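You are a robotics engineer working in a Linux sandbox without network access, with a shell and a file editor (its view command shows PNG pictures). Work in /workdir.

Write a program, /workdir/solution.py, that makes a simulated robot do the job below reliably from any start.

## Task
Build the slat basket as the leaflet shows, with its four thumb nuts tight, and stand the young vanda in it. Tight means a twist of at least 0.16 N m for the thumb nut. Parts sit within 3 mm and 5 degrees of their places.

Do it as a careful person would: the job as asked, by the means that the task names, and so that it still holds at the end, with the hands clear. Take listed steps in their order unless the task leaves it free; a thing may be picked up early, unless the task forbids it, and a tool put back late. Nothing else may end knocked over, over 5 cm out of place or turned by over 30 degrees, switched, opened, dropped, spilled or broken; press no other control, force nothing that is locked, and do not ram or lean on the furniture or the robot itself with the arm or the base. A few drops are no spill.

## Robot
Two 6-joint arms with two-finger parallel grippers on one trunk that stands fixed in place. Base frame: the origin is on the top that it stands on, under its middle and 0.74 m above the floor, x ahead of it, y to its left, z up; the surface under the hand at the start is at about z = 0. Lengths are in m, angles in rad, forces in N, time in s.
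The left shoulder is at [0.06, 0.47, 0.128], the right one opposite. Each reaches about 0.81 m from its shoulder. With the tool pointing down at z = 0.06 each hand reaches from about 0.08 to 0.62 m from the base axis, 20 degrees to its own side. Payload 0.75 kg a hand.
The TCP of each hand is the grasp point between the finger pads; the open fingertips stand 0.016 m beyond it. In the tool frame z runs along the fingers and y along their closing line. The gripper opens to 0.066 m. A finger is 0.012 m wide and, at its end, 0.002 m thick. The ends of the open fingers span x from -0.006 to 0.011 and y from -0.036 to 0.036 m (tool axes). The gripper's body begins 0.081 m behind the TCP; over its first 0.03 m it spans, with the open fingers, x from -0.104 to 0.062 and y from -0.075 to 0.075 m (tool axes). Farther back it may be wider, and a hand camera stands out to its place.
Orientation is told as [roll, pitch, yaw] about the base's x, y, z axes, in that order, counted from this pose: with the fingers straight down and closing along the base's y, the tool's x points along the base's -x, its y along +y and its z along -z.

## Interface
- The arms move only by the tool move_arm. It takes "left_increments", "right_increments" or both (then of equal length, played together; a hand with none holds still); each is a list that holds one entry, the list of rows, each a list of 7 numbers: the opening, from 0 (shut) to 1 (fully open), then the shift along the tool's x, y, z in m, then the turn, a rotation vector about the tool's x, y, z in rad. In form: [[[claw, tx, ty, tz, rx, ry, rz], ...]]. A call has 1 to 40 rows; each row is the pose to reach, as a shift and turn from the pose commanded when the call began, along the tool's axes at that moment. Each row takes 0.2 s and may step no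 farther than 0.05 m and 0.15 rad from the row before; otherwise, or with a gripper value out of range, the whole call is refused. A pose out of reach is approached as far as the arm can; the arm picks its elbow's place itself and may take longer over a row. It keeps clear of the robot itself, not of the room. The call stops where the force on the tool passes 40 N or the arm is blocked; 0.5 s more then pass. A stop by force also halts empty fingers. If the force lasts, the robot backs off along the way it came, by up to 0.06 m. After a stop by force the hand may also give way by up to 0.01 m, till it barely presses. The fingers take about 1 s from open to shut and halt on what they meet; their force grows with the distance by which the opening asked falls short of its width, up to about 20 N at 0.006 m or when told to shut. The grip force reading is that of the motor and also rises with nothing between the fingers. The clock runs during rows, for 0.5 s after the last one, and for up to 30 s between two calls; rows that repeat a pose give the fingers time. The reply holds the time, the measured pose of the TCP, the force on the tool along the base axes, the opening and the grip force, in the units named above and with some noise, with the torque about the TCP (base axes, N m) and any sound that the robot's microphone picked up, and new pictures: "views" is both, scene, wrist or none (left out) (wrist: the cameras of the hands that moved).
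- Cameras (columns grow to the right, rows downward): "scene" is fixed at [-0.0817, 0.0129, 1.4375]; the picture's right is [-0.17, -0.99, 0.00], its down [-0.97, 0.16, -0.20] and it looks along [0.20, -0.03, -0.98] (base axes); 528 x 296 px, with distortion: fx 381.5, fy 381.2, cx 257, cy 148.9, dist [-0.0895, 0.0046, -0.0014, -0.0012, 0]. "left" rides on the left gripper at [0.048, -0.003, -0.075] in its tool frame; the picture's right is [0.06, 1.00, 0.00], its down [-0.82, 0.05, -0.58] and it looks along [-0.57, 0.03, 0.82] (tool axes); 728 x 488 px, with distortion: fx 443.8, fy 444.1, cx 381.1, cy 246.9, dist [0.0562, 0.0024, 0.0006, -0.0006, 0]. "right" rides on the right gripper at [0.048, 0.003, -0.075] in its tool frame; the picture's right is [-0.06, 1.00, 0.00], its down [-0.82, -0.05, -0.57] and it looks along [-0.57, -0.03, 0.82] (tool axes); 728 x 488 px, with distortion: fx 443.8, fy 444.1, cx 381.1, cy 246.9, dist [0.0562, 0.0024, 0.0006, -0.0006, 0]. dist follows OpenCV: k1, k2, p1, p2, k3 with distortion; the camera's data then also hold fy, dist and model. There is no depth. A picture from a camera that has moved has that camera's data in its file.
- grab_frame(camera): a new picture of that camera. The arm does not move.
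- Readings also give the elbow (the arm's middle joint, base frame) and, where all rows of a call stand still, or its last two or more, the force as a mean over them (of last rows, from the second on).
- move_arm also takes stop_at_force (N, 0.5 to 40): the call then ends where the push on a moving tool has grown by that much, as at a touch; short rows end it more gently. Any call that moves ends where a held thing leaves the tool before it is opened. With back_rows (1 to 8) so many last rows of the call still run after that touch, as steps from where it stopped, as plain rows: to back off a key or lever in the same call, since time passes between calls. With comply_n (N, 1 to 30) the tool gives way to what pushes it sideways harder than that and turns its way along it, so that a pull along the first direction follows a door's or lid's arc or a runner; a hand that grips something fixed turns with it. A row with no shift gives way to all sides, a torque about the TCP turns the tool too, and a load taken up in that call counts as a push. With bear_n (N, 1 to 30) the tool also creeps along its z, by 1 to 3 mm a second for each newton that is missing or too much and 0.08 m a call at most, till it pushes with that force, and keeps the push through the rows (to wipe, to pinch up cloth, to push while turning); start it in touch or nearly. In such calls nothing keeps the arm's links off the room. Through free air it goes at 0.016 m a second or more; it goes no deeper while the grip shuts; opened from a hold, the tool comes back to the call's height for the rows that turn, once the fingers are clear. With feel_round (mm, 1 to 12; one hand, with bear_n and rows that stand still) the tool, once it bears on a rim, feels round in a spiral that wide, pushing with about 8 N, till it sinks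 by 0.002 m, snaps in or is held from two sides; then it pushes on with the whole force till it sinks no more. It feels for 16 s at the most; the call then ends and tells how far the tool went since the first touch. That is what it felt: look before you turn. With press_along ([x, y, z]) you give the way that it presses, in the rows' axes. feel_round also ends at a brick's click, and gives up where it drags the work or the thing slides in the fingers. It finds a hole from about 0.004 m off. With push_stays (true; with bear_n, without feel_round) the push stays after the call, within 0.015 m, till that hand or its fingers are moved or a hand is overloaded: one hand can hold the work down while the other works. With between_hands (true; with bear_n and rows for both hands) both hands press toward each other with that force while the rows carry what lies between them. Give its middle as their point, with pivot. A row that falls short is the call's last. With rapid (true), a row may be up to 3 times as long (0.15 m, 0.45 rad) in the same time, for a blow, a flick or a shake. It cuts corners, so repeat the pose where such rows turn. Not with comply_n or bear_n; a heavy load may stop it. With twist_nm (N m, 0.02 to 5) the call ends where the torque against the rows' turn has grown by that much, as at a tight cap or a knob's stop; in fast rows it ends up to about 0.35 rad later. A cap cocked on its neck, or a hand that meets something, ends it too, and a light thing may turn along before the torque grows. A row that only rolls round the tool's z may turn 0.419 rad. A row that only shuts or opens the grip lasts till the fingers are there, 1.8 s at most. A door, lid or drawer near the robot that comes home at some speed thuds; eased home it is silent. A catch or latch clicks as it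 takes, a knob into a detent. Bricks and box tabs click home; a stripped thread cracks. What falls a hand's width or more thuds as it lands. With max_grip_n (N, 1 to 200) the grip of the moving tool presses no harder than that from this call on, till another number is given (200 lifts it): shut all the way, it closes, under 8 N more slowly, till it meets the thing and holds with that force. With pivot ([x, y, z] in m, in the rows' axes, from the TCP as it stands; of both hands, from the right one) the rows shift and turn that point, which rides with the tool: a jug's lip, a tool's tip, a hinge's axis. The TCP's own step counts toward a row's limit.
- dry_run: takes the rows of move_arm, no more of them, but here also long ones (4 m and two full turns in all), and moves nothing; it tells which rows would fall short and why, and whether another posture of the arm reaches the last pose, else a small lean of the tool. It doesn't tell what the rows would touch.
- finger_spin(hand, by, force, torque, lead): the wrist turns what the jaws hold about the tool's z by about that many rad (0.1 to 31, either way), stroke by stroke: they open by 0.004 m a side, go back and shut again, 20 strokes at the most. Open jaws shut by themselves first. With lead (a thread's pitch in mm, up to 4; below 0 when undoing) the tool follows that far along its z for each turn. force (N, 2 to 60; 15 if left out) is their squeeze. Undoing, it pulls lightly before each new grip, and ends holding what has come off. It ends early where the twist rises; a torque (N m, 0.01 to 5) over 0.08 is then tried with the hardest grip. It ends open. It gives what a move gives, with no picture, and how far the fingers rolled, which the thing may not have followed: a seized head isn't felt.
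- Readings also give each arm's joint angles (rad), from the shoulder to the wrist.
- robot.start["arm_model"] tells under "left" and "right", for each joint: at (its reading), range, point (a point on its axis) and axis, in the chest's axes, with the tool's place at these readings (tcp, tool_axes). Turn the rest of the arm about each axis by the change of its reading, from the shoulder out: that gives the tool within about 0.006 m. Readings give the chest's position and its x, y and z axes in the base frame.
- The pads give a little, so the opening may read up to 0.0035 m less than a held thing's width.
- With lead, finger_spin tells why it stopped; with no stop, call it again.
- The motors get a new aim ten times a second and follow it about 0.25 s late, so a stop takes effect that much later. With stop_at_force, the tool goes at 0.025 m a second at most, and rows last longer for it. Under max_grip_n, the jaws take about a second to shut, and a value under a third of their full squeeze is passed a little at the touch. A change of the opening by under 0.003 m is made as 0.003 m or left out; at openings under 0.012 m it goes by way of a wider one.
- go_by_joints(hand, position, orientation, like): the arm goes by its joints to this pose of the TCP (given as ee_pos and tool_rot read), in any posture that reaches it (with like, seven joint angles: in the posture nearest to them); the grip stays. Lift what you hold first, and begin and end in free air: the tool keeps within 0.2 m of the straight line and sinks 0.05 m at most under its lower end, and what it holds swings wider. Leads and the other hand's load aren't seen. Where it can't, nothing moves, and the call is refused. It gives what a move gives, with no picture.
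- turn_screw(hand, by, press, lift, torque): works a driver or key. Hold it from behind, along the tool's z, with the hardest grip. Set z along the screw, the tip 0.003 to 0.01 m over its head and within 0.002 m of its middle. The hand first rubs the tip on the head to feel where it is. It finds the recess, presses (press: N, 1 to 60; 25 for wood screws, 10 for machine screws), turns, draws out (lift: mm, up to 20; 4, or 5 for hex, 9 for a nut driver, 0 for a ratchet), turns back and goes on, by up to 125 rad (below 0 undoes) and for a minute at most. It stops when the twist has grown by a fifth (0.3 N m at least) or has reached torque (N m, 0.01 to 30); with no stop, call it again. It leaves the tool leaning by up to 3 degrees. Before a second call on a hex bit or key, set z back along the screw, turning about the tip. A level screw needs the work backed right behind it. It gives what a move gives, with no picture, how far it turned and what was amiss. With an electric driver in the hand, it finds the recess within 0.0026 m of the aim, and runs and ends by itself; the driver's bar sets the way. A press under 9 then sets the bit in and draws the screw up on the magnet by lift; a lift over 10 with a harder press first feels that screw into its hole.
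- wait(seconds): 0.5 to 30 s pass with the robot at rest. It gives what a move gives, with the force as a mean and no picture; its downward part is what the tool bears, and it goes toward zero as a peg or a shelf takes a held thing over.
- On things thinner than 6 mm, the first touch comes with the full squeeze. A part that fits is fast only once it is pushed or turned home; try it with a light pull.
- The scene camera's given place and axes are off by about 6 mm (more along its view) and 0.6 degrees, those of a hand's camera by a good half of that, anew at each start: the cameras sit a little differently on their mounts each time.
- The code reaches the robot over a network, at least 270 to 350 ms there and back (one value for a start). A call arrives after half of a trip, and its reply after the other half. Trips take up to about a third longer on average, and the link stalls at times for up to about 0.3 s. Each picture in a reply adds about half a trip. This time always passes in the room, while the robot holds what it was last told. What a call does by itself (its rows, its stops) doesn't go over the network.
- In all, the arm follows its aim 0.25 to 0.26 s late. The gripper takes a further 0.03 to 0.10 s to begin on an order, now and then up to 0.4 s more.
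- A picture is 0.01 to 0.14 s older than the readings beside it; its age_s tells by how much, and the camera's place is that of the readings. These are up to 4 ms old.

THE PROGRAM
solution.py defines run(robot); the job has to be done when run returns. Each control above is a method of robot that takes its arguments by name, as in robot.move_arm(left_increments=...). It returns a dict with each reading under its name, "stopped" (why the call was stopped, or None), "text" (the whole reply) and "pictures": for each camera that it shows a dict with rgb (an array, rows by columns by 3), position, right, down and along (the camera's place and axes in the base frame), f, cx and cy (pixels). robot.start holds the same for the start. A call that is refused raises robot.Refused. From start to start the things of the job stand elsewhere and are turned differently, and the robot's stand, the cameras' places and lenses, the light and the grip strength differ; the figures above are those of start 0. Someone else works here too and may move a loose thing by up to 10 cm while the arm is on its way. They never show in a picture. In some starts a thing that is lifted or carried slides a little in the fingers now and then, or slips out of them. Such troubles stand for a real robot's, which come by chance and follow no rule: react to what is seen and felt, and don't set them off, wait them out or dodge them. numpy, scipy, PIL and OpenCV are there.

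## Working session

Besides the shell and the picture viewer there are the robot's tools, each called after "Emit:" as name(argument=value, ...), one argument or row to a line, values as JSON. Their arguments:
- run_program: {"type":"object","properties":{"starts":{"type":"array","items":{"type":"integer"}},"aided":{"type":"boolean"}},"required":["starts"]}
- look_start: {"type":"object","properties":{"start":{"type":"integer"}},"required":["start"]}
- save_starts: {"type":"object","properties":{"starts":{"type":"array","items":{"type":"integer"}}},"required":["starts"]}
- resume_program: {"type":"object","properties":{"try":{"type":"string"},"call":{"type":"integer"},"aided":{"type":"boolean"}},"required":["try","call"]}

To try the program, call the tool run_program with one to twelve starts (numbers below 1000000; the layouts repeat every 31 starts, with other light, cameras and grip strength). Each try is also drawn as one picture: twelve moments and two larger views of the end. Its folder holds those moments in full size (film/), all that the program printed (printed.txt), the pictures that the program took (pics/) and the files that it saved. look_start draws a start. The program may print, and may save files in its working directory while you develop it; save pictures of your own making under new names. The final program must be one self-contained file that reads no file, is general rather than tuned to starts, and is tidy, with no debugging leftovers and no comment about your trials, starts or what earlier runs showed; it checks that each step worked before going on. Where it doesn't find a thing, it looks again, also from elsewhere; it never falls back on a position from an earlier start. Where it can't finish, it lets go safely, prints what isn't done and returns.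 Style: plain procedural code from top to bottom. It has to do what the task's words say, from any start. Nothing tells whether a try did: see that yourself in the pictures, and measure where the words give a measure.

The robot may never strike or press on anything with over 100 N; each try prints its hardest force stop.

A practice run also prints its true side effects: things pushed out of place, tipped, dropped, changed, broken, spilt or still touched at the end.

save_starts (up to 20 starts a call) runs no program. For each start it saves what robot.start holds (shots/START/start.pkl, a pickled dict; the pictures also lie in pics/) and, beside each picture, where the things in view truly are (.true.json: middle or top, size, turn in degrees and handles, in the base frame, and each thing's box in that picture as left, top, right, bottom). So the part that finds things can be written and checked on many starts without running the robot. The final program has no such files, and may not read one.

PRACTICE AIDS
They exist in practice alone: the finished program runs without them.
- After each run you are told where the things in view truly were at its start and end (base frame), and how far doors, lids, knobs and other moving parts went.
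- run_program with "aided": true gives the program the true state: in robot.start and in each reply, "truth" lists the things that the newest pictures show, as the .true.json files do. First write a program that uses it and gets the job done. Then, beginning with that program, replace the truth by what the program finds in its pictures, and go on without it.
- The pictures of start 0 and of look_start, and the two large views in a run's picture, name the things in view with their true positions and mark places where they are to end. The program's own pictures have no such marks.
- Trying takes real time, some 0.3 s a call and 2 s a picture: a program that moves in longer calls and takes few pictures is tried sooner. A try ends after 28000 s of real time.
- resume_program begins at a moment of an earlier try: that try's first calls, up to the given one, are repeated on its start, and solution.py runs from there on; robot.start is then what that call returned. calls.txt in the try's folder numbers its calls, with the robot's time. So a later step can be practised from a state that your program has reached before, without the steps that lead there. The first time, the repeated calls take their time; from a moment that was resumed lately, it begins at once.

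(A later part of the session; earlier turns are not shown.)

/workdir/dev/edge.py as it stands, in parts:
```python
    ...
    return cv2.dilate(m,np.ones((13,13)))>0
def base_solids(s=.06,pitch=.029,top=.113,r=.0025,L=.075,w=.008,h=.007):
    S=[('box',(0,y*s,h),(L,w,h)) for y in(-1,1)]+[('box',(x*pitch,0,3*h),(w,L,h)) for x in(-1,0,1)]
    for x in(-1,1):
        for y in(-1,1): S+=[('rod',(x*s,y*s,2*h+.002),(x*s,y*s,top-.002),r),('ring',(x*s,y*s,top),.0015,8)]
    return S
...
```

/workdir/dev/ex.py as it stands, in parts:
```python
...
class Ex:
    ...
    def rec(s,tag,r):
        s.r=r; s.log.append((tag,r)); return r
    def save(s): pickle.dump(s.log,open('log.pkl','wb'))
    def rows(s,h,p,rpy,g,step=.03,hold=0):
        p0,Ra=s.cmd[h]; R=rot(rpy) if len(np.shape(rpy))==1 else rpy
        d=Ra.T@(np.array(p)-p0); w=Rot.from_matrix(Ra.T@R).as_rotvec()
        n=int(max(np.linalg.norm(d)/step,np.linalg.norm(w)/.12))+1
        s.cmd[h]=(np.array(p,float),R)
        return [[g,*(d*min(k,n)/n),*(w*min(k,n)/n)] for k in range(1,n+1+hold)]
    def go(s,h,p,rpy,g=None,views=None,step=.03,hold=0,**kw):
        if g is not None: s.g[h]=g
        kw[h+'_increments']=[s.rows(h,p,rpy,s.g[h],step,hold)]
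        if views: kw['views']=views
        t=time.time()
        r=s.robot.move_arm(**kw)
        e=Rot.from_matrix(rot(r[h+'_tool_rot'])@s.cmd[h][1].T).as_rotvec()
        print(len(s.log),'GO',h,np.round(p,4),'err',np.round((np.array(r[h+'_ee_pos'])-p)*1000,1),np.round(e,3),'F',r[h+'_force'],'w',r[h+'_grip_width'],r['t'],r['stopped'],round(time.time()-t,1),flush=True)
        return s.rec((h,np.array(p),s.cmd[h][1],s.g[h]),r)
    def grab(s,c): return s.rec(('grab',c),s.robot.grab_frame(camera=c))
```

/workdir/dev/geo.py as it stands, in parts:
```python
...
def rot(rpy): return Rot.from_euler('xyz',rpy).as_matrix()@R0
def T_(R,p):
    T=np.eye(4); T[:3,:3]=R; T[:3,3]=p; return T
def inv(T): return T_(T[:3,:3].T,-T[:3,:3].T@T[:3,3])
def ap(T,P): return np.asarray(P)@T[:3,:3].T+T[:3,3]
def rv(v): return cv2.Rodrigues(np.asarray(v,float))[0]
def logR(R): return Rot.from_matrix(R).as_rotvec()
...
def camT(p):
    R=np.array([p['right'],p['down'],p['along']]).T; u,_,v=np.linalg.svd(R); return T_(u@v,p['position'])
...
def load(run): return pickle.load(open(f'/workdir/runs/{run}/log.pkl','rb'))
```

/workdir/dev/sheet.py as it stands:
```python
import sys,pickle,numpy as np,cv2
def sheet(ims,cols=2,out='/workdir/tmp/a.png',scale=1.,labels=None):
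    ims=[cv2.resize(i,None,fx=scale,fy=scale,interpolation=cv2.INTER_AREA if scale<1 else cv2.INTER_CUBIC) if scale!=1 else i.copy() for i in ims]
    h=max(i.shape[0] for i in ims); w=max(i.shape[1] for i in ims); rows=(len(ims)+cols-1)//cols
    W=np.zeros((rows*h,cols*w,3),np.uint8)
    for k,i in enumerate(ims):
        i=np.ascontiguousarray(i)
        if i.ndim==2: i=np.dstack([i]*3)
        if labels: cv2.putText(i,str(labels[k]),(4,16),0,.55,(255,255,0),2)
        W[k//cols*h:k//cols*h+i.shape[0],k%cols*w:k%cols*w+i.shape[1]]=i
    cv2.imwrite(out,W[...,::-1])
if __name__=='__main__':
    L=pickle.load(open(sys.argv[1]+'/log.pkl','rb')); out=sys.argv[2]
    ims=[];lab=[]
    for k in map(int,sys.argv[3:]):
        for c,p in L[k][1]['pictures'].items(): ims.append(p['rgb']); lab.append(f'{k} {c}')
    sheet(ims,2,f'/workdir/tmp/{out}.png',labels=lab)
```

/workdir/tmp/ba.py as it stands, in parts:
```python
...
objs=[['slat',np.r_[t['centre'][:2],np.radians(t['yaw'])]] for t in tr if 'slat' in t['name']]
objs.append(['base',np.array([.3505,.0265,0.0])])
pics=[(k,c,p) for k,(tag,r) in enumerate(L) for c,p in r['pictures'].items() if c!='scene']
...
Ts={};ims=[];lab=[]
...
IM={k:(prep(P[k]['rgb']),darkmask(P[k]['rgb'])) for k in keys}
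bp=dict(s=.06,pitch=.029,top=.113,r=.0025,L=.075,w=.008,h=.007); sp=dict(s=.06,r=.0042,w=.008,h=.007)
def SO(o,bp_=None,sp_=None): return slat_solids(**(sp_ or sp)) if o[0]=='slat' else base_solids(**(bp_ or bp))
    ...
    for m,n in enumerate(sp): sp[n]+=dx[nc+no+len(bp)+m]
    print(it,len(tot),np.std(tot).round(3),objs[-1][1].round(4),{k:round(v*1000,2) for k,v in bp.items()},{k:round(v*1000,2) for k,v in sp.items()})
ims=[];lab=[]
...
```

View /workdir/tmp/a.png

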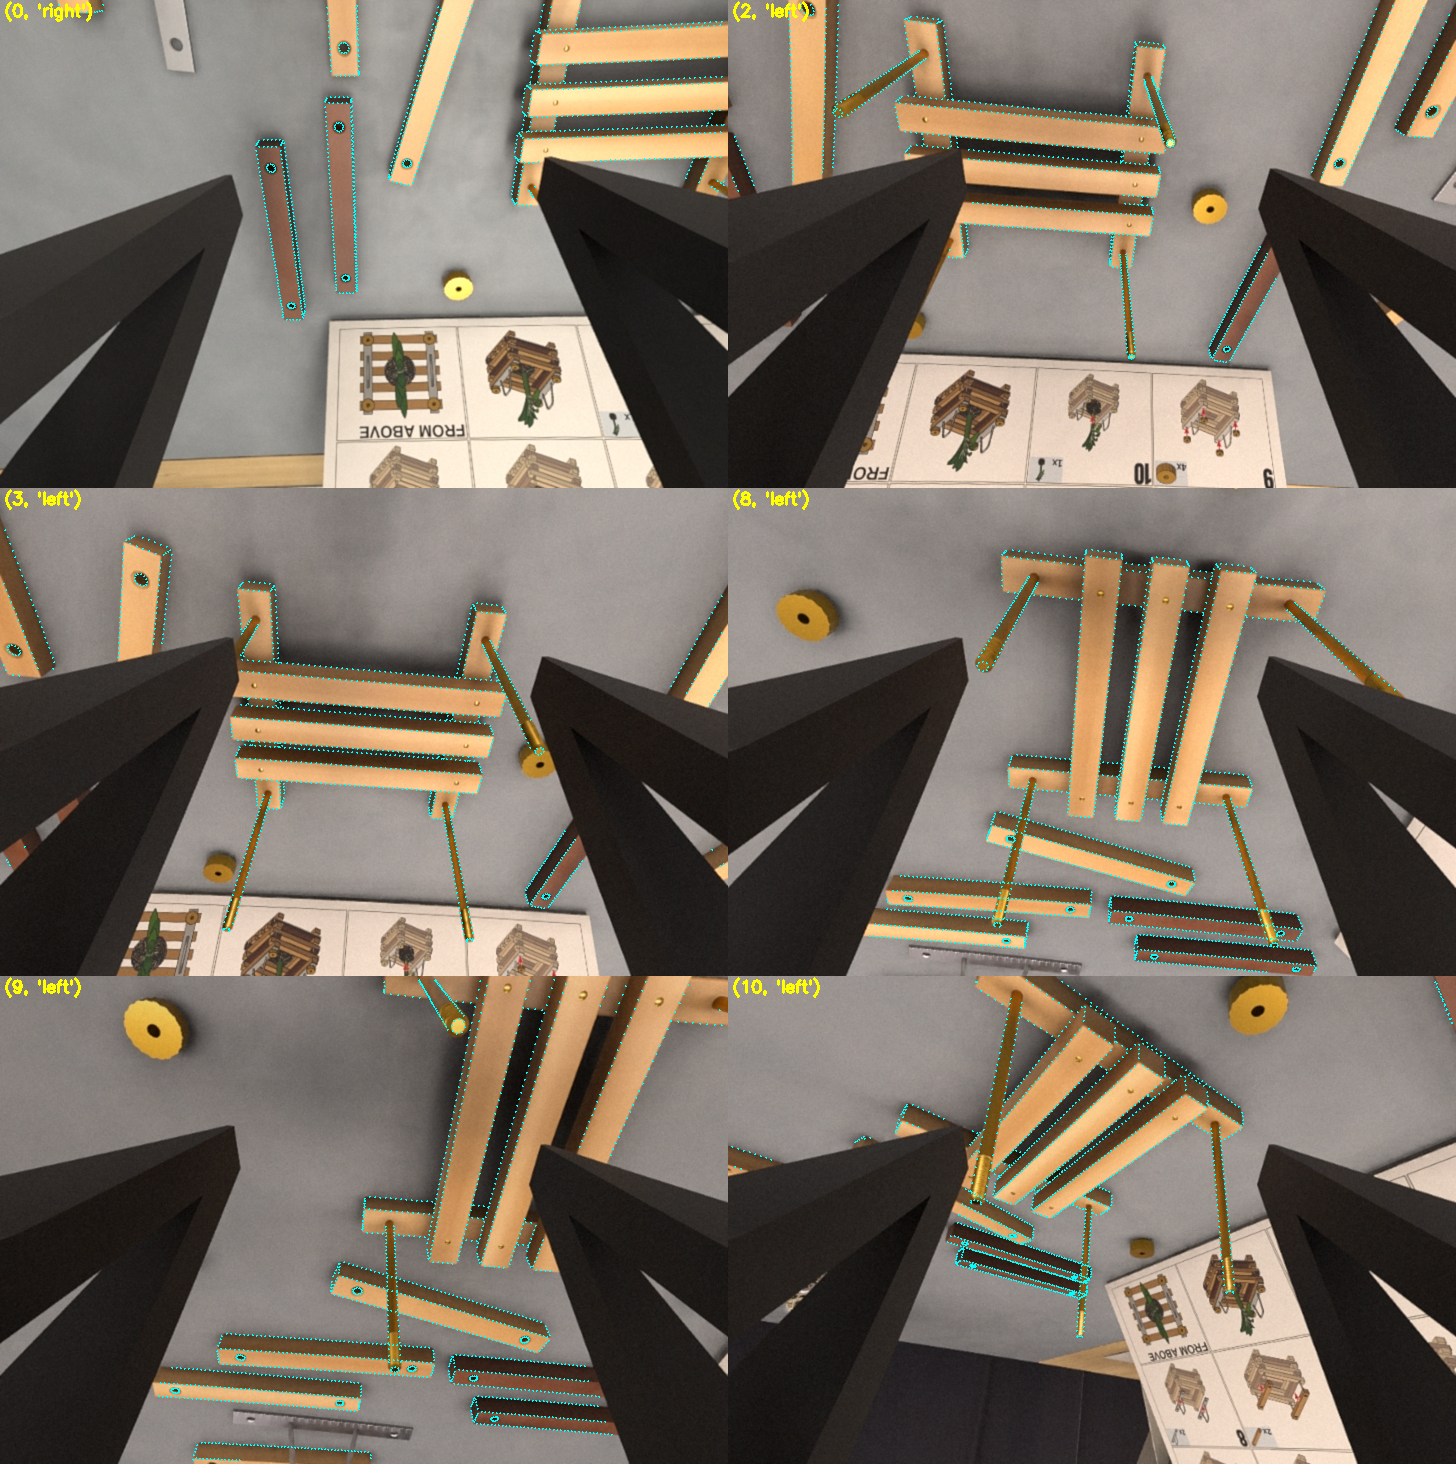

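```bash
cd /workdir; python3 - <<'E'
s=open('dev/edge.py').read()
i=s.index('def base_solids')
s=s[:i]+'''def base_solids(s=.06,pitch=.029,top=.1115,r=.0022,rt=.00245,L=.0748,w=.00785,z0=.001,z1=.0139,z2=.0279,z3=.0142,rc=.0015):
    S=[('box',(0,y*s,(z0+z1)/2),(L,w,(z1-z0)/2)) for y in(-1,1)]+[('box',(x*pitch,0,(z2+z3)/2),(w,L,(z2-z3)/2)) for x in(-1,0,1)]
    for x in(-1,1):
        for y in(-1,1): S+=[('rod',(x*s,y*s,.016),(x*s,y*s,.095),r),('rod',(x*s,y*s,.097),(x*s,y*s,.1101),rt),('ring',(x*s,y*s,top),rc,8)]
    return S
def slat_solids(s=.06,L=.075,w=.008,z0=.001,r=.0028,zr=.0057):
    return [('box',(0,0,z0/2),(L,w,.007-z0/2))]+[('ring',(x*s,0,zr),r) for x in(-1,1)]
'''
open('dev/edge.py','w').write(s)
s=open('tmp/ba.py').read()
s=s.replace("bp=dict(s=.06,pitch=.029,top=.113,r=.0025,L=.075,w=.008,h=.007); sp=dict(s=.06,r=.0042,w=.008,h=.007)","bp=dict(s=.06,pitch=.029,top=.1115,r=.0022,rt=.00245,L=.0748,w=.00785,z0=.001,z1=.0139,z2=.0279,z3=.0142,rc=.0015); sp=dict(s=.06,w=.008,z0=.001,r=.0028,zr=.0057)")
s=s.replace("[.3505,.0265,0.0]","[.3534,.029,0.0006]").replace("round(v*1000,2)","float(round(v*1000,2))")
open('tmp/ba.py','w').write(s)
E
python3 tmp/ba.py | grep -E "^[78] 2"
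cat > dev/kin.py <<'E'
from geo import *
AX=np.array([[0,0,-1.],[0,1,0],[0,1,0],[0,0,1],[0,1,0],[0,0,1]])
class Arm:
    def __init__(s,m,chest):
        k=[0,1,3,4,5,6]; s.at=np.array(m['at'])[k]; s.pt=np.array(m['point'])[k]+chest; s.ax=np.array(m['axis'])[k]; s.ax/=np.linalg.norm(s.ax,axis=1)[:,None]
        u,_,v=np.linalg.svd(np.array(m['tool_axes']).T); s.T0=T_(u@v,np.array(m['tcp'])+chest); s.rng=np.array(m['range'])[k]
    def fk(s,q,jac=False):
        T=np.eye(4); A=[];P=[]
        for a,p,d in zip(s.ax,s.pt,q-s.at):
            A.append(T[:3,:3]@a); P.append(ap(T,p)); R=rv(a*d); T=T@T_(R,p-R@p)
        T=T@s.T0
        if not jac: return T
        A=np.array(A); return T,np.vstack([np.cross(A,T[:3,3]-np.array(P)).T,A.T]),A,np.array(P)
def q_of(r,h): return np.array(r[h+'_joint angles'])[[0,1,3,4,5,6]]
def T_of(r,h): return T_(rot(r[h+'_tool_rot']),r[h+'_ee_pos'])
E
cat > tmp/k.py <<'E'
import sys; sys.path.insert(0,'dev')
from kin import *
np.set_printoptions(suppress=True,linewidth=200,precision=2)
L=load('005_start0'); Ts,objs=pickle.load(open('tmp/Ts.pkl','rb'))
for h in('left','right'):
    arm=Arm(L[0][1]['arm_model'][h],np.array([0,0,.128]))
    E=[];HE=[]
    for tag,r in L:
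        T=arm.fk(q_of(r,h)); Tm=T_of(r,h); E.append(np.r_[(Tm[:3,3]-T[:3,3])*1000,np.degrees(logR(Tm[:3,:3]@T[:3,:3].T))])
        if h in r['pictures']: D=inv(Tm)@camT(r['pictures'][h]); HE.append(np.r_[D[:3,3]*1000,np.degrees(logR(D[:3,:3]))])
    print(h,'fk-vs-read',np.mean(E,0),np.std(E,0)); print('handeye',np.mean(HE,0),np.std(HE,0))
h='left'; arm=Arm(L[0][1]['arm_model'][h],np.array([0,0,.128]))
A=[];b=[];ks=[];Wt=[]
for (k,c),T in Ts.items():
    if c!=h: continue
    r=L[k][1]; Tc=camT(r['pictures'][h]); _,J,ax,pt=arm.fk(q_of(r,h),True)
    J=np.vstack([np.cross(ax,Tc[:3,3]-pt).T,ax.T]); B=np.zeros((6,6)); B[:3,:3]=B[3:,3:]=Tc[:3,:3]
    A.append(np.c_[J,B]); b.append(np.r_[T[:3,3]-Tc[:3,3],logR(T[:3,:3]@Tc[:3,:3].T)]); ks.append(k); Wt.append(1 if k in(0,2,3,4,5,6,7,8,9,10,11,21,24,20,16) else .3)
A=np.array(A);b=np.array(b); w=np.array([1/.0003]*3+[1/.001]*3)*np.array(Wt)[:,None]
x=np.linalg.lstsq(np.vstack([(A*w[...,None]).reshape(-1,12),np.diag(1/np.array([.03]*6+[.003]*3+[.006]*3))]),np.r_[(b*w).ravel(),np.zeros(12)],rcond=None)[0]
print(np.degrees(x[:6]),x[6:9]*1000,np.degrees(x[9:]))
for k,a,bb in zip(ks,A,b): e=bb-a@x; print(k,e[:3]*1000,np.degrees(e[3:]), q_of(L[k][1],h))
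E
python3 tmp/k.py
```

```text
7 22116 0.275 [0.3531 0.0291 0.0006] {'s': 59.98, 'pitch': 28.99, 'top': 110.9, 'r': 2.18, 'rt': 2.36, 'L': 74.74, 'w': 7.87, 'z0': 0.82, 'z1': 13.81, 'z2': 27.35, 'z3': 14.64, 'rc': 1.42} {'s': 60.0, 'w': 7.98, 'z0': 0.57, 'r': 2.8, 'zr': 5.7}
8 22113 0.272 [0.3531 0.0291 0.0006] {'s': 59.98, 'pitch': 28.99, 'top': 110.9, 'r': 2.18, 'rt': 2.35, 'L': 74.74, 'w': 7.87, 'z0': 0.82, 'z1': 13.81, 'z2': 27.35, 'z3': 14.64, 'rc': 1.42} {'s': 60.0, 'w': 7.98, 'z0': 0.57, 'r': 2.8, 'zr': 5.7}
left fk-vs-read [ 0.02 -0.06  0.06 -0.    0.    0.02] [0.31 0.24 0.3  0.07 0.06 0.06]
handeye [ 48.52  -2.86 -74.51 -28.05 -26.39  83.67] [0.27 0.42 0.15 0.06 0.05 0.04]
right fk-vs-read [ 0.09  0.   -0.1   0.    0.01 -0.01] [0.21 0.19 0.18 0.05 0.06 0.06]
handeye [ 48.33   2.64 -73.71 -26.82 -28.53  90.22] [0.55 0.51 0.25 0.06 0.08 0.05]
[-0.11  0.36 -0.51 -0.13  0.76  2.24] [-1.36 -0.86  2.35] [0.16 0.17 0.04]
0 [-0.43 -0.28  0.15] [-0.07 -0.06 -0.09] [0.9  0.23 1.3  0.   1.63 0.89]
2 [-0.31  0.01 -0.21] [ 0.06  0.01 -0.11] [ 1.08  0.37  1.15 -0.01  1.62  1.08]
3 [ 0.21 -0.01  0.15] [ 0.07  0.02 -0.04] [ 1.17  0.43  1.18 -0.01  1.52  1.16]
4 [ 0.11 -0.09  0.06] [-0.02 -0.04 -0.  ] [ 0.96  0.43  1.27 -0.    1.45  0.97]
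5 [ 0.15 -0.14  0.  ] [-0.02 -0.03 -0.03] [ 0.96  0.43  1.28 -0.    1.44  0.96]
6 [ 0.12 -0.11 -0.04] [-0.02 -0.04 -0.03] [ 0.96  0.43  1.28 -0.    1.44  0.96]
7 [ 0.15 -0.05  0.02] [-0.02 -0.03 -0.02] [ 0.96  0.43  1.28 -0.    1.44  0.96]
8 [-0.01 -0.13  0.1 ] [ 0.01  0.01 -0.01] [ 0.95  0.37  1.31 -0.    1.48 -0.62]
9 [ 0.31  0.16 -0.09] [ 0.06  0.01 -0.02] [ 1.08  0.38  1.32 -0.    1.43 -0.49]
10 [0.14 0.06 0.22] [0.06 0.03 0.11] [ 0.91 -0.09  2.07  0.07  0.67 -0.14]
11 [-0.03 -0.1   0.27] [-0.07 -0.05  0.1 ] [ 0.84  0.06  1.86  0.    1.22 -0.15]
12 [ 0.01 -0.17  0.46] [-0.05  0.02  0.04] [0.81 0.38 1.55 0.   1.21 0.81]
13 [ 0.42 -0.57  0.84] [0.1  0.05 0.2 ] [ 0.81  0.44  1.57 -0.    1.12  0.81]
14 [ 0.4  -0.27  0.34] [-0.06  0.04  0.11] [ 0.88  0.01  2.01 -0.    1.12  0.87]
15 [0.15 0.32 0.7 ] [-0.02 -0.04  0.14] [0.93 0.04 2.13 0.   0.95 0.93]
16 [ 0.11  0.21 -0.02] [-0.05  0.02  0.07] [ 0.93 -0.06  2.03 -0.    1.18  0.93]
17 [ 0.41 -0.21  0.59] [-0.17  0.08  0.07] [ 0.64 -0.25  2.2   0.    1.18  0.64]
18 [-0.45  0.25  0.98] [-0.2  -0.23 -0.03] [ 0.72 -0.09  2.12  0.    1.11  2.12]
19 [0.03 0.11 0.64] [-0.13  0.01  0.06] [ 0.98  0.17  1.87 -0.33  1.47  2.47]
20 [-0.22 -0.45 -0.13] [ 0.03 -0.04  0.09] [ 0.95 -0.27  1.97 -0.01  1.45  0.95]
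21 [-0.16  0.65 -0.36] [ 0.05 -0.01 -0.01] [ 1.19  0.05  1.61 -0.    1.48  1.19]
24 [-0.08  0.06 -0.51] [ 0.11  0.01 -0.01] [ 1.19  0.06  1.59 -0.01  1.49 -0.37]
```

```bash
cd /workdir; cat > tmp/k2.py <<'E'
import sys; sys.path.insert(0,'dev')
from kin import *
np.set_printoptions(suppress=True,linewidth=200,precision=2)
L=load('005_start0')
for h in('left','right'):
    for k,(tag,r) in enumerate(L):
        Tm=T_of(r,h)
        if h in r['pictures']: D=inv(Tm)@camT(r['pictures'][h]); print(h,k,D[:3,3]*1000,np.degrees(logR(D[:3,:3])),r[h+'_tool_rot'],r[h+'_ee_pos'])
for k in range(1,22): r=L[k][1]; print(r['right_ee_pos'],r['right_tool_rot'],r['right_joint angles'],r['right_force'])
for s in range(8):
    r=pickle.load(open(f'shots/{s}/start.pkl','rb'))
    for h in('left','right'):
        p=r['pictures'][h];D=inv(T_of(r,h))@camT(p); print(s,h,D[:3,3]*1000,np.degrees(logR(D[:3,:3])),p['f'],p['cx'],p['cy'],p['dist'],r[h+'_grip_width'])
E
python3 tmp/k2.py; python3 - <<'E'
import sys; sys.path.insert(0,'/workdir/dev')
from sheet import *
ims=[];lab=[]
for s in range(12):
    r=pickle.load(open(f'/workdir/shots/{s}/start.pkl','rb'))
    for h in('left','right'): ims.append(r['pictures'][h]['rgb']); lab.append(f'{s} {h}')
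sheet(ims,4,scale=.6,labels=lab)
E
```

```text
left 0 [ 48.7   -2.85 -74.41] [-28.14 -26.39  83.67] [0.012, 0.011, -0.005] [0.3234, 0.1404, 0.2207]
left 2 [ 48.94  -2.63 -74.62] [-28.07 -26.39  83.68] [0.007, -0.002, -0.003] [0.2787, 0.0621, 0.2006]
left 3 [ 48.75  -2.62 -74.57] [-28.06 -26.33  83.71] [-0.009, -0.01, -0.005] [0.2507, 0.0286, 0.1644]
left 4 [ 48.61  -2.88 -74.72] [-27.97 -26.37  83.68] [0.007, 0.0, 0.004] [0.3312, 0.0803, 0.1368]
left 5 [ 48.76  -3.03 -74.62] [-28.12 -26.36  83.68] [0.005, 0.002, 0.002] [0.331, 0.0804, 0.1368]
left 6 [ 48.66  -2.88 -74.72] [-28.04 -26.42  83.65] [0.007, 0.002, 0.002] [0.3308, 0.0805, 0.1367]
left 7 [ 48.76  -2.98 -74.63] [-28.04 -26.42  83.66] [0.007, 0.002, 0.002] [0.3308, 0.0806, 0.1368]
left 8 [ 48.15  -3.49 -74.42] [-28.07 -26.52  83.67] [-0.009, 0.018, -1.569] [0.3291, 0.0989, 0.1527]
left 9 [ 48.03  -3.69 -74.47] [-27.94 -26.47  83.62] [0.007, -0.005, -1.571] [0.2795, 0.0597, 0.1456]
left 10 [ 48.8   -3.43 -74.62] [-28.05 -26.41  83.59] [0.005, -0.492, -1.009] [0.3007, 0.1486, 0.1372]
left 11 [ 48.36  -3.37 -74.49] [-27.97 -26.41  83.59] [-0.002, -0.004, -1.0] [0.2985, 0.2002, 0.1207]
left 12 [ 48.41  -2.77 -74.74] [-28.03 -26.33  83.65] [-0.003, -0.005, -0.005] [0.3687, 0.145, 0.0815]
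left 13 [ 48.48  -2.87 -74.51] [-28.04 -26.28  83.74] [-0.009, -0.011, -0.002] [0.3754, 0.1414, 0.0471]
left 14 [ 48.5   -2.12 -74.59] [-27.97 -26.4   83.72] [-0.001, -0.004, -0.003] [0.2729, 0.2128, 0.0978]
left 15 [ 48.53  -2.69 -74.32] [-28.01 -26.42  83.7 ] [-0.01, -0.009, -0.003] [0.2521, 0.2129, 0.056]
left 16 [ 48.57  -2.85 -74.59] [-28.03 -26.35  83.66] [0.01, 0.005, -0.002] [0.2496, 0.2166, 0.1137]
left 17 [ 48.65  -2.6  -74.39] [-28.11 -26.35  83.7 ] [-0.004, -0.002, -0.002] [0.2708, 0.313, 0.1211]
left 18 [ 47.99  -2.19 -74.41] [-28.13 -26.44  83.63] [0.004, 0.0, 1.398] [0.2853, 0.2721, 0.0999]
left 19 [ 48.02  -2.25 -74.57] [-28.16 -26.38  83.69] [-0.002, -0.49, 1.4] [0.2868, 0.2498, 0.1009]
left 20 [ 48.66  -2.46 -74.23] [-28.11 -26.39  83.73] [0.01, 0.002, 0.002] [0.2197, 0.2502, 0.1947]
left 21 [ 48.82  -2.82 -74.24] [-28.06 -26.43  83.67] [-0.003, -0.005, -0.002] [0.2005, 0.1227, 0.1992]
left 24 [ 48.2   -3.5  -74.37] [-27.94 -26.38  83.6 ] [0.005, 0.001, -1.564] [0.1997, 0.1208, 0.2003]
right 0 [ 48.55   3.06 -73.82] [-26.91 -28.42  90.26] [-0.014, 0.009, 0.004] [0.3271, -0.1327, 0.2205]
right 22 [ 48.87   2.87 -73.93] [-26.8  -28.45  90.26] [0.005, -0.007, 0.004] [0.1992, -0.102, 0.3015]
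right 23 [ 48.74   3.76 -73.86] [-26.93 -28.6   90.28] [-0.01, -0.803, 1.58] [0.2001, -0.12, 0.2022]
right 25 [ 48.65   2.6  -73.98] [-26.85 -28.39  90.23] [0.002, -0.014, 0.009] [0.1979, -0.2017, 0.3003]
right 26 [ 48.86   2.94 -73.67] [-26.83 -28.48  90.23] [0.012, -0.002, -0.003] [0.2701, -0.41, 0.2993]
right 27 [ 48.31   2.34 -73.54] [-26.82 -28.58  90.26] [0.014, 0.009, -1.183] [0.2887, -0.4097, 0.2631]
right 28 [ 48.63   1.96 -73.96] [-26.72 -28.53  90.14] [-0.003, -0.487, -1.562] [0.298, -0.2613, 0.2407]
right 29 [ 48.     2.18 -73.69] [-26.77 -28.65  90.16] [0.004, 0.0, -1.569] [0.3014, -0.3009, 0.2789]
right 30 [ 47.21   2.12 -73.52] [-26.8  -28.59  90.17] [-0.007, 0.0, -2.496] [0.4179, -0.3015, 0.2398]
right 31 [ 47.52   2.61 -73.12] [-26.83 -28.59  90.16] [-0.017, -0.393, -2.681] [0.4206, -0.3311, 0.15]
[0.2532, -0.2987, 0.3] [0.004, -0.003, 0.0] [0.724, -0.311, 0.0, 1.653, 0.0, 1.794, 0.724] [5.2, 4.7, 4.4]
[0.2517, -0.3, 0.2994] [0.004, 0.0, 0.0] [0.723, -0.316, 0.0, 1.66, 0.003, 1.796, 0.723] [5.0, 5.5, 5.5]
[0.2516, -0.3001, 0.2992] [0.004, 0.0, 0.0] [0.723, -0.316, 0.0, 1.66, 0.003, 1.796, 0.723] [4.4, 5.2, 4.5]
[0.2515, -0.3002, 0.2991] [0.004, 0.0, 0.0] [0.723, -0.318, 0.0, 1.662, 0.003, 1.794, 0.723] [4.3, 4.1, 4.6]
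[0.2514, -0.3003, 0.2991] [0.004, 0.0, 0.0] [0.723, -0.318, 0.0, 1.662, 0.003, 1.794, 0.723] [4.0, 3.2, 3.4]
[0.2513, -0.3004, 0.299] [0.004, 0.0, 0.0] [0.723, -0.318, 0.0, 1.663, 0.003, 1.794, 0.723] [3.3, 4.2, 2.6]
[0.2512, -0.3005, 0.299] [0.005, 0.0, 0.0] [0.723, -0.318, 0.0, 1.663, 0.003, 1.794, 0.723] [3.6, 3.6, 2.1]
[0.2513, -0.3007, 0.2991] [0.005, 0.0, -0.002] [0.723, -0.319, 0.0, 1.663, 0.003, 1.794, 0.723] [2.5, 3.4, 1.8]
[0.2513, -0.3008, 0.2991] [0.005, 0.0, -0.002] [0.723, -0.319, 0.0, 1.663, 0.003, 1.794, 0.723] [1.7, 2.6, 1.5]
[0.2512, -0.3009, 0.2991] [0.005, 0.0, -0.002] [0.723, -0.319, 0.0, 1.665, 0.003, 1.794, 0.723] [2.1, 1.9, 1.3]
[0.2512, -0.3009, 0.2991] [0.005, 0.0, -0.002] [0.723, -0.321, 0.0, 1.665, 0.003, 1.794, 0.723] [3.2, 2.2, 1.6]
[0.2511, -0.301, 0.2992] [0.005, 0.0, -0.002] [0.723, -0.321, 0.0, 1.665, 0.005, 1.794, 0.723] [1.1, 2.3, 0.3]
[0.2511, -0.301, 0.2992] [0.005, 0.0, -0.002] [0.723, -0.321, 0.0, 1.665, 0.005, 1.794, 0.723] [0.9, 0.8, 0.5]
[0.251, -0.3011, 0.2993] [0.005, -0.002, -0.002] [0.721, -0.321, 0.0, 1.665, 0.005, 1.794, 0.723] [1.1, 2.2, 0.4]
[0.251, -0.3011, 0.2993] [0.007, -0.002, -0.002] [0.721, -0.321, 0.0, 1.665, 0.005, 1.794, 0.723] [0.8, 0.2, 0.8]
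[0.251, -0.3011, 0.2993] [0.007, -0.002, -0.002] [0.721, -0.321, 0.0, 1.665, 0.005, 1.794, 0.723] [1.2, 1.8, 1.2]
[0.2509, -0.3011, 0.2994] [0.007, -0.002, -0.002] [0.721, -0.321, 0.0, 1.665, 0.005, 1.794, 0.723] [0.7, 0.9, 1.2]
[0.2509, -0.3012, 0.2995] [0.007, -0.002, -0.002] [0.721, -0.323, 0.0, 1.665, 0.005, 1.794, 0.723] [1.4, 1.6, 0.1]
[0.2509, -0.3012, 0.2995] [0.007, -0.002, -0.002] [0.721, -0.323, 0.0, 1.665, 0.005, 1.794, 0.723] [1.2, 1.4, 0.4]
[0.2506, -0.3014, 0.2994] [0.007, -0.002, -0.002] [0.721, -0.323, 0.0, 1.665, 0.005, 1.794, 0.723] [0.8, 1.3, 0.9]
[0.2506, -0.3014, 0.2994] [0.007, -0.002, -0.002] [0.721, -0.323, 0.0, 1.665, 0.005, 1.794, 0.723] [1.1, 1.4, 0.7]
0 left [ 48.7   -2.85 -74.41] [-28.14 -26.39  83.67] 443.8 381.1 246.9 [ 0.06  0.    0.   -0.    0.  ] 0.066
0 right [ 48.55   3.06 -73.82] [-26.91 -28.42  90.26] 443.8 381.1 246.9 [ 0.06  0.    0.   -0.    0.  ] 0.066
1 left [ 46.94  -3.02 -74.37] [-28.03 -26.47  83.56] 443.8 381.1 246.9 [ 0.06  0.    0.   -0.    0.  ] 0.0661
1 right [ 46.88   3.37 -73.24] [-26.82 -28.53  90.25] 443.8 381.1 246.9 [ 0.06  0.    0.   -0.    0.  ] 0.0661
2 left [ 47.4   -2.69 -74.43] [-28.08 -26.48  83.67] 443.8 381.1 246.9 [ 0.06  0.    0.   -0.    0.  ] 0.066
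2 right [ 47.22   3.4  -73.58] [-26.77 -28.56  90.24] 443.8 381.1 246.9 [ 0.06  0.    0.   -0.    0.  ] 0.066
3 left [ 47.03  -2.4  -74.71] [-28.07 -26.51  83.53] 443.8 381.1 246.9 [ 0.06  0.    0.   -0.    0.  ] 0.0659
3 right [ 47.2    3.21 -73.54] [-26.88 -28.6   90.06] 443.8 381.1 246.9 [ 0.06  0.    0.   -0.    0.  ] 0.0659
4 left [ 48.57  -2.38 -74.58] [-28.12 -26.47  83.68] 443.8 381.1 246.9 [ 0.06  0.    0.   -0.    0.  ] 0.066
4 right [ 48.49   3.5  -73.73] [-26.85 -28.66  90.3 ] 443.8 381.1 246.9 [ 0.06  0.    0.   -0.    0.  ] 0.066
5 left [ 47.66  -2.14 -74.31] [-28.12 -26.47  83.66] 443.8 381.1 246.9 [ 0.06  0.    0.   -0.    0.  ] 0.066
5 right [ 47.73   3.87 -73.44] [-26.88 -28.57  90.25] 443.8 381.1 246.9 [ 0.06  0.    0.   -0.    0.  ] 0.066
6 left [ 47.57  -2.13 -74.4 ] [-28.14 -26.42  83.56] 443.8 381.1 246.9 [ 0.06  0.    0.   -0.    0.  ] 0.0659
6 right [ 47.84   3.4  -73.73] [-26.99 -28.46  90.16] 443.8 381.1 246.9 [ 0.06  0.    0.   -0.    0.  ] 0.0659
7 left [ 47.5   -3.59 -74.74] [-28.16 -26.57  83.53] 443.8 381.1 246.9 [ 0.06  0.    0.   -0.    0.  ] 0.0659
7 right [ 47.45   2.25 -73.6 ] [-26.89 -28.67  90.11] 443.8 381.1 246.9 [ 0.06  0.    0.   -0.    0.  ] 0.0659
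```

View /workdir/tmp/a.png

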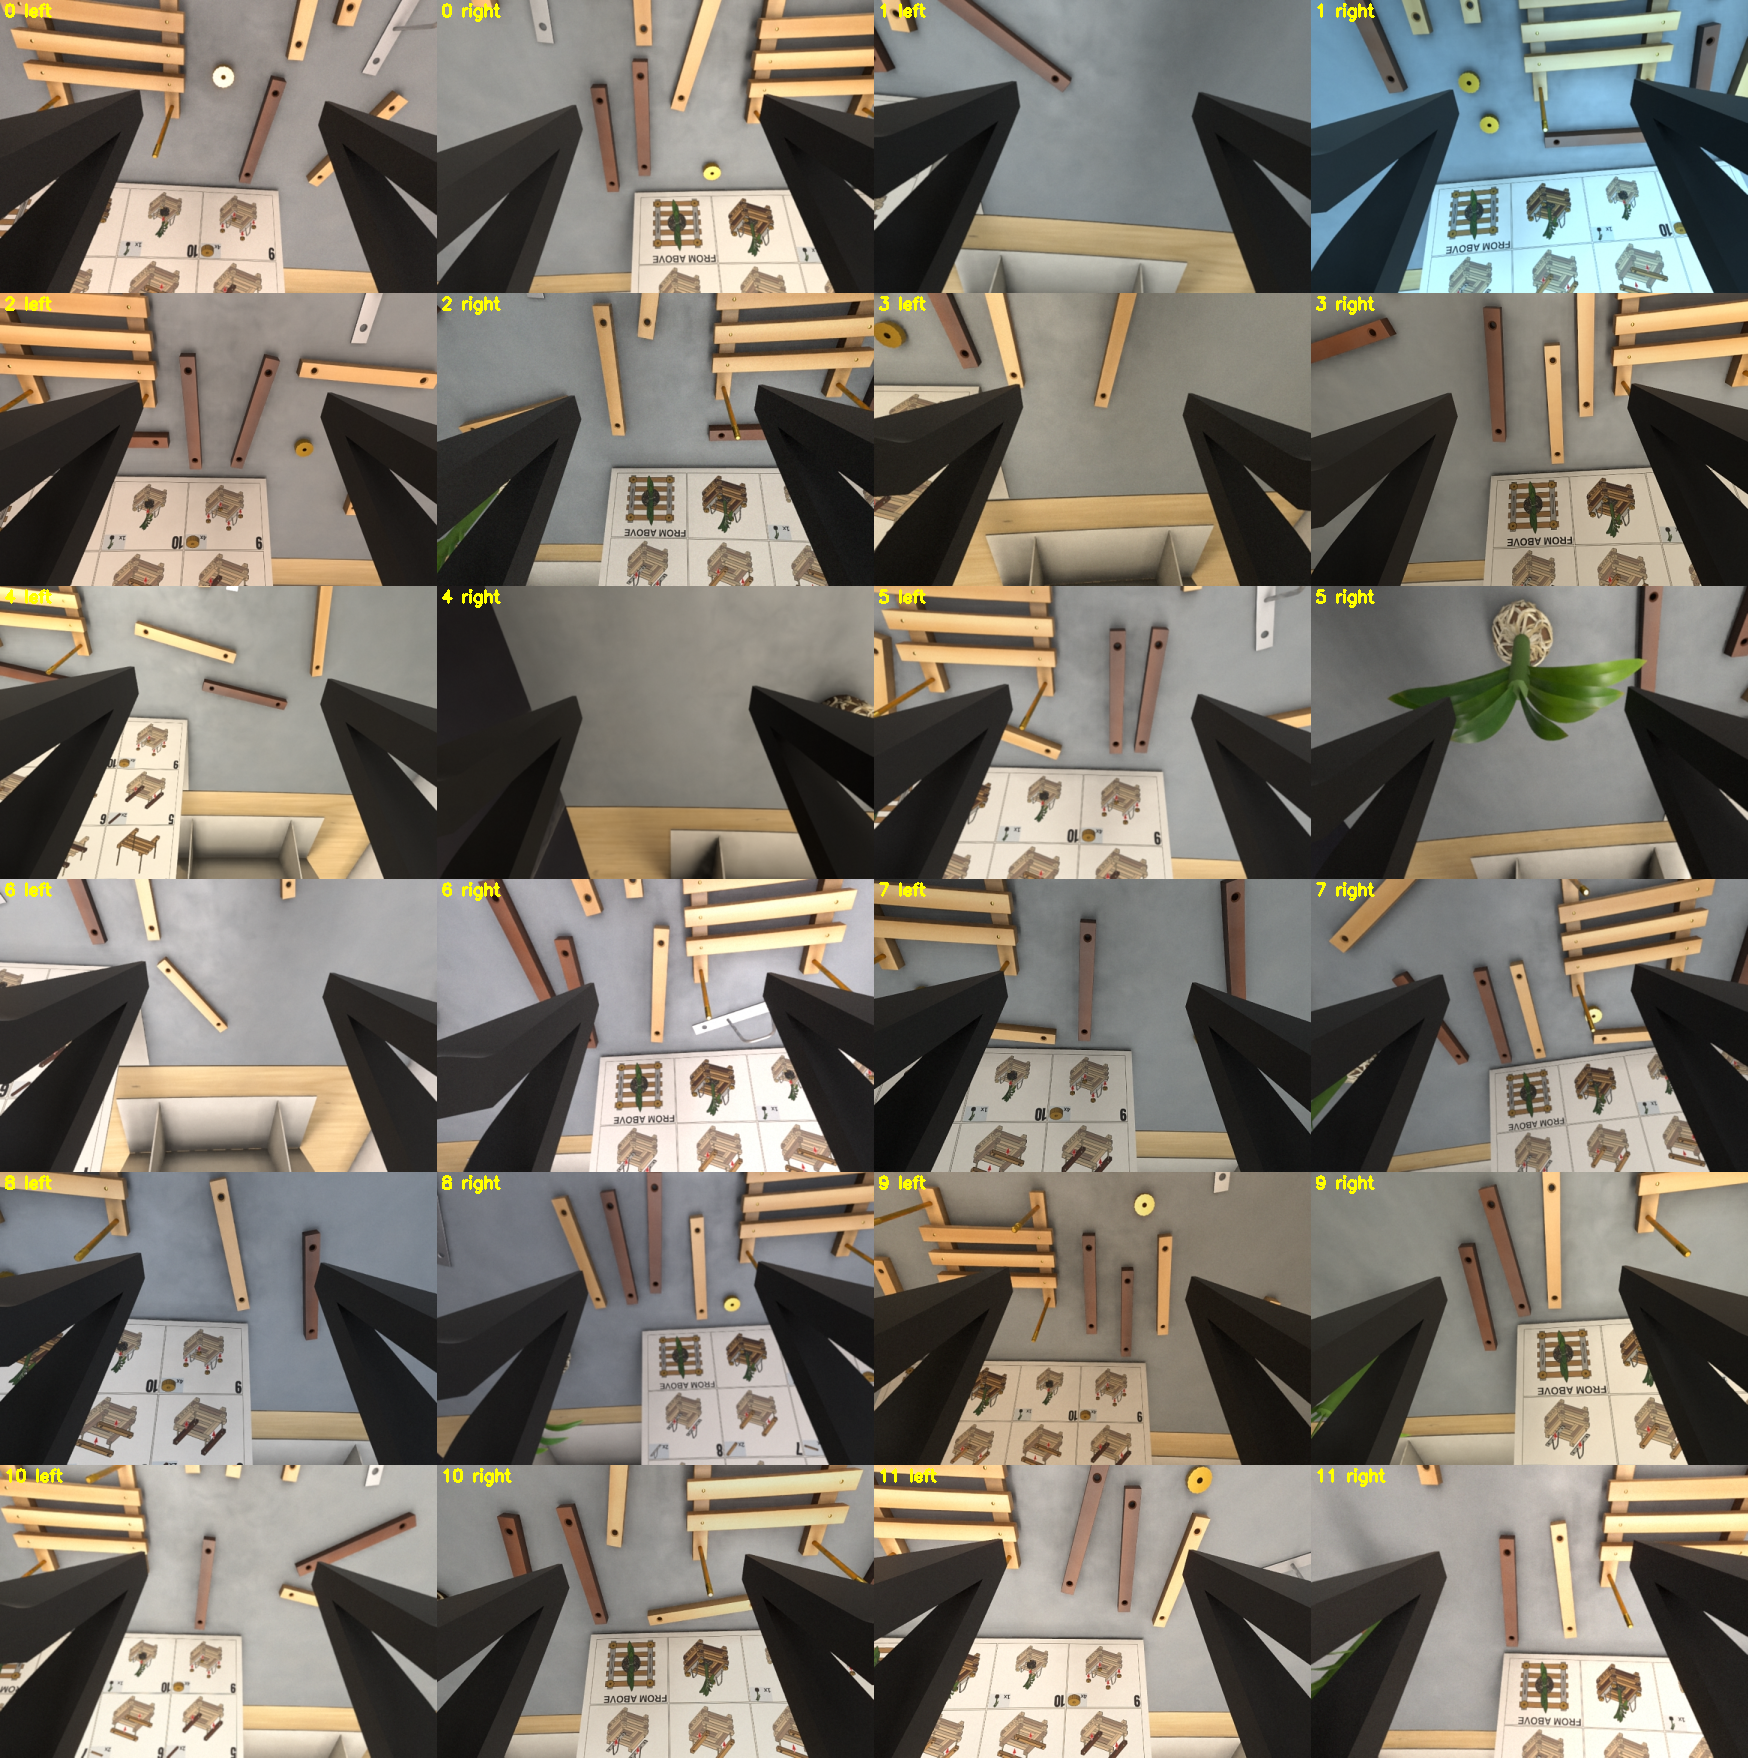

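```bash
cd /workdir; cat >> dev/kin.py <<'E'
def ik(arm,T,q,it=30):
    q=q.copy()
    for _ in range(it):
        Tq,J,_,_=arm.fk(q,True); e=np.r_[T[:3,3]-Tq[:3,3],logR(T[:3,:3]@Tq[:3,:3].T)]
        if np.abs(e).max()<1e-7: break
        d=J.T@np.linalg.solve(J@J.T+1e-6*np.eye(6),e); q+=d*min(1,.4/np.abs(d).max())
    return q
E
cat > tmp/k3.py <<'E'
import sys; sys.path.insert(0,'dev')
from kin import *
np.set_printoptions(suppress=True,linewidth=200,precision=1)
L=load('005_start0')
for h in('left','right'):
    arm=Arm(L[0][1]['arm_model'][h],np.array([0,0,.128])); Tp=T_of(L[0][1],h)
    print(h,arm.ax.round(3),arm.pt.round(4))
    for k,(tag,r) in enumerate(L):
        if tag[0]!=h: continue
        T=T_(tag[2],tag[1]); qr=ik(arm,T_of(r,h),q_of(r,h)); qc=ik(arm,T,qr)
        Tb=T_(Tp[:3,:3]@rv(.8*logR(Tp[:3,:3].T@T[:3,:3])),.2*Tp[:3,3]+.8*T[:3,3]); qb=ik(arm,Tb,qc); Tp=T
        print(k,'dq',(qc-qb)*1000,'   lag',(qc-qr)*1000)
E
python3 tmp/k3.py
```

```text
left [[ 0.   0.  -1. ]
 [ 0.8  0.6  0. ]
 [ 0.8  0.6  0. ]
 [-0.6  0.8 -0. ]
 [ 0.8  0.6 -0. ]
 [ 0.  -0.   1. ]] [[0.1 0.5 0.1]
 [0.1 0.5 0.1]
 [0.1 0.4 0.4]
 [0.3 0.2 0.4]
 [0.3 0.1 0.4]
 [0.3 0.1 0.3]]
2 dq [ 33.8  35.5 -40.9  -0.7   2.1  34.8]    lag [-2.5  5.6 -6.7  5.1 -4.1  0.7]
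3 dq [ 16.6  13.3   5.5   0.  -18.8  16.5]    lag [-2.1  4.2  7.8  5.6  0.2  2.7]
4 dq [-39.8   3.7   7.6  -0.  -11.2 -39.8]    lag [ 0.8 -7.4  1.   4.   0.6 -3.7]
5 dq [0. 0. 0. 0. 0. 0.]    lag [ 1.7 -6.3 -0.7  1.2  1.8 -0.4]
6 dq [0. 0. 0. 0. 0. 0.]    lag [ 1.  -6.8 -0.2  2.4  0.1 -1.3]
7 dq [0. 0. 0. 0. 0. 0.]    lag [ 1.1 -6.5 -0.5  2.4  0.  -1.2]
8 dq [  -5.   -13.3    7.    -0.2    6.1 -319. ]    lag [ -4.4 -18.4   3.8   3.2  -5.3  -5.8]
9 dq [27.2  9.7 -1.7  0.  -8.  27.2]    lag [-2.9  8.2  6.   3.9 -6.5 -2.4]
10 dq [ -34.1  -83.2  126.1    8.9 -141.3   72.4]    lag [ -1.9 -11.9   5.8   3.9  -1.6   3.5]
11 dq [-10.2  41.1 -41.1 -16.1  98.9  -3.9]    lag [-1.3  6.6 -5.9 -2.8  3.  -0.3]
12 dq [ -5.7  64.7 -73.1   0.1   8.3 194.3]    lag [ -1.2  10.4 -11.2   1.6   6.5   3.2]
13 dq [ -1.6  13.6   6.8   0.  -20.4  -1.6]    lag [-4.1 12.2  5.7  1.9 -3.8 -2.8]
14 dq [ 19.8 -91.5  71.5   0.   20.   19.8]    lag [ -0.9 -14.3   9.4   2.7   8.2   1. ]
15 dq [ 10.   13.   23.8   0.  -36.8  10. ]    lag [-1.3  9.  12.7  1.5 -8.3  0.9]
16 dq [  0.  -18.7 -29.2  -0.   47.9   0. ]    lag [ -1.1 -12.8  -8.1   2.2   9.9   0.1]
17 dq [-68.6 -30.7  29.3  -0.    1.4 -68.6]    lag [-5.9 -4.   7.7 -2.2  0.3 -3. ]
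18 dq [ 15.5  33.4 -22.1  -0.1 -11.5 295.5]    lag [ 0.7  8.4 -9.8 -2.3 -2.   3.7]
19 dq [ 40.4  60.  -50.8 -50.8  79.6  46.1]    lag [-0.5  8.8 -5.5 -4.9  5.9  1.1]
20 dq [ -35.4  -52.   -22.5  106.2   47.7 -327.5]    lag [ -3.6  -7.1 -11.3   4.2   9.1  -6.1]
21 dq [ 37.7  73.6 -90.1   0.   16.5  37.7]    lag [  2.   10.5 -15.9   3.5  10.    3.8]
24 dq [   0.1   -0.     0.    -0.2   -0.1 -313.9]    lag [-2.6  3.5 -3.4  5.   0.8 -9. ]
right [[ 0.   0.   1. ]
 [-0.8  0.6  0. ]
 [-0.8  0.6  0. ]
 [ 0.6  0.8  0.1]
 [-0.8  0.6 -0. ]
 [-0.  -0.  -1. ]] [[ 0.1 -0.5  0.1]
 [ 0.1 -0.5  0.1]
 [ 0.1 -0.4  0.4]
 [ 0.3 -0.2  0.4]
 [ 0.3 -0.1  0.4]
 [ 0.3 -0.1  0.3]]
1 dq [ -51.2 -102.3   40.7    0.7   58.3  -50.2]    lag [ 5.3 -7.3  6.4 -1.   5.8  5.1]
22 dq [  64.9  123.9 -162.6    0.    38.6   64.9]    lag [ -2.5  12.3 -11.7   5.    6.5   2.9]
23 dq [-121.6   -7.   137.1  427.4  -88.  -750.3]    lag [-0.6  4.   2.7  3.9 -0.8  0.8]
25 dq [ -45.5   79.5 -157.6   35.8  250.5  253.1]    lag [-11.2  13.4 -12.8  11.8   7.7   0.4]
26 dq [-201.5   -8.1    6.1   -0.2    2.  -201.5]    lag [ 10.2   3.6  -5.1 -11.4   6.7   4.4]
27 dq [ -4.4   9.4  19.4   0.1 -29.  233.6]    lag [  6.6  11.    1.6 -10.9   0.   12.3]
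28 dq [  73.5  133.9 -122.6  -34.6   94.3  133.1]    lag [  1.4  14.2 -11.8  -7.8   8.4   6.2]
29 dq [-73.4 -51.5  22.2  78.6 -33.8 -61.2]    lag [ 3.7  0.6 -4.3  2.3  7.   5. ]
30 dq [-27.2  73.2 -68.   -0.1  -5.2 158.8]    lag [  4.6   8.  -11.3  -6.9   1.9   8.1]
31 dq [-13.2  56.7  -7.9  -2.4  31.   27.7]    lag [ 7.   3.7 -4.1 -7.6  6.7 22.3]
```

```bash
cd /workdir; cat > solution.py <<'E'
import sys; sys.path.insert(0,'/workdir/dev')
from ex import *
from kin import Arm, ik, q_of, T_of, T_, inv, logR
np.set_printoptions(suppress=True,linewidth=200,precision=1)
def run(robot):
    t0=time.time(); print('start',t0)
    e=Ex(robot); V='wrist'; r=robot.start
    arm={h:Arm(r['arm_model'][h],np.array([0,0,.128])) for h in('left','right')}
    P={'left':[.31,.1,.19],'right':[.25,-.15,.26]}
    qc={}
    for h in P:
        r=e.rec('gbj',robot.go_by_joints(hand=h,position=P[h],orientation=[0,0,0])); print(r['text'])
        e.cmd[h]=(np.array(P[h]),rot([0,0,0])); qc[h]=ik(arm[h],T_(rot([0,0,0]),P[h]),q_of(r,h))
    def rep(tag,r):
        print(tag,r['t'],*[(qc[h]-ik(arm[h],T_of(r,h),qc[h]))*1000 for h in P],r['left_force'],round(time.time()-t0,1),flush=True)
    def step(dq,n=1,hold=0):
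        kw={}
        for h in P:
            T0=arm[h].fk(qc[h]); rows=[]
            for k in range(1,n+hold+1):
                D=inv(T0)@arm[h].fk(qc[h]+dq*min(k,n)/n); rows.append([1.,*D[:3,3],*logR(D[:3,:3])])
            qc[h]=qc[h]+dq; kw[h+'_increments']=[rows]
        r=e.rec(('step',dq,n,hold,dict(qc)),robot.move_arm(**kw)); rep(f'step {dq*1000} {n} {hold}',r)
    rep('sync',r)
    r=robot.wait(seconds=1); rep('wait',r)
    u=np.array([1,-1,1,1,1,1.]); v=np.array([1,-1,-1,-1,1,-1.])
    step(u*.06,3); step(0*u); step(0*u); step(-u*.06,3); step(0*u); step(0*u)
    for k in range(7): step(u*.004)
    for k in range(7): step(-u*.004)
    step(v*.03,1,0); step(0*u); step(-v*.03,1,2); step(0*u); step(v*.03,5,0); step(0*u); step(-v*.03,5,2); step(0*u)
    print(robot.dry_run(left_increments=[[[1,-.4,0,0,0,0,0]]]))
    print(robot.dry_run(left_increments=[[[1,.01,0,0,0,0,0]]]))
    for h in P:
        T=arm[h].fk(qc[h]); e.cmd[h]=(T[:3,3],T[:3,:3])
    L,H='left','right'
    e.go(H,[.24,-.13,.26],[0,-1.0,1.57],hold=2)
    for yaw in(0,-.78,-1.57,-2.3,-3.1,.78,1.57):
        e.go(L,[.24,.17,.15],[0,0,yaw],g=.4,hold=2); e.grab(H)
    print('end',time.time())
    e.save()
E
```

```text
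(no output)
```

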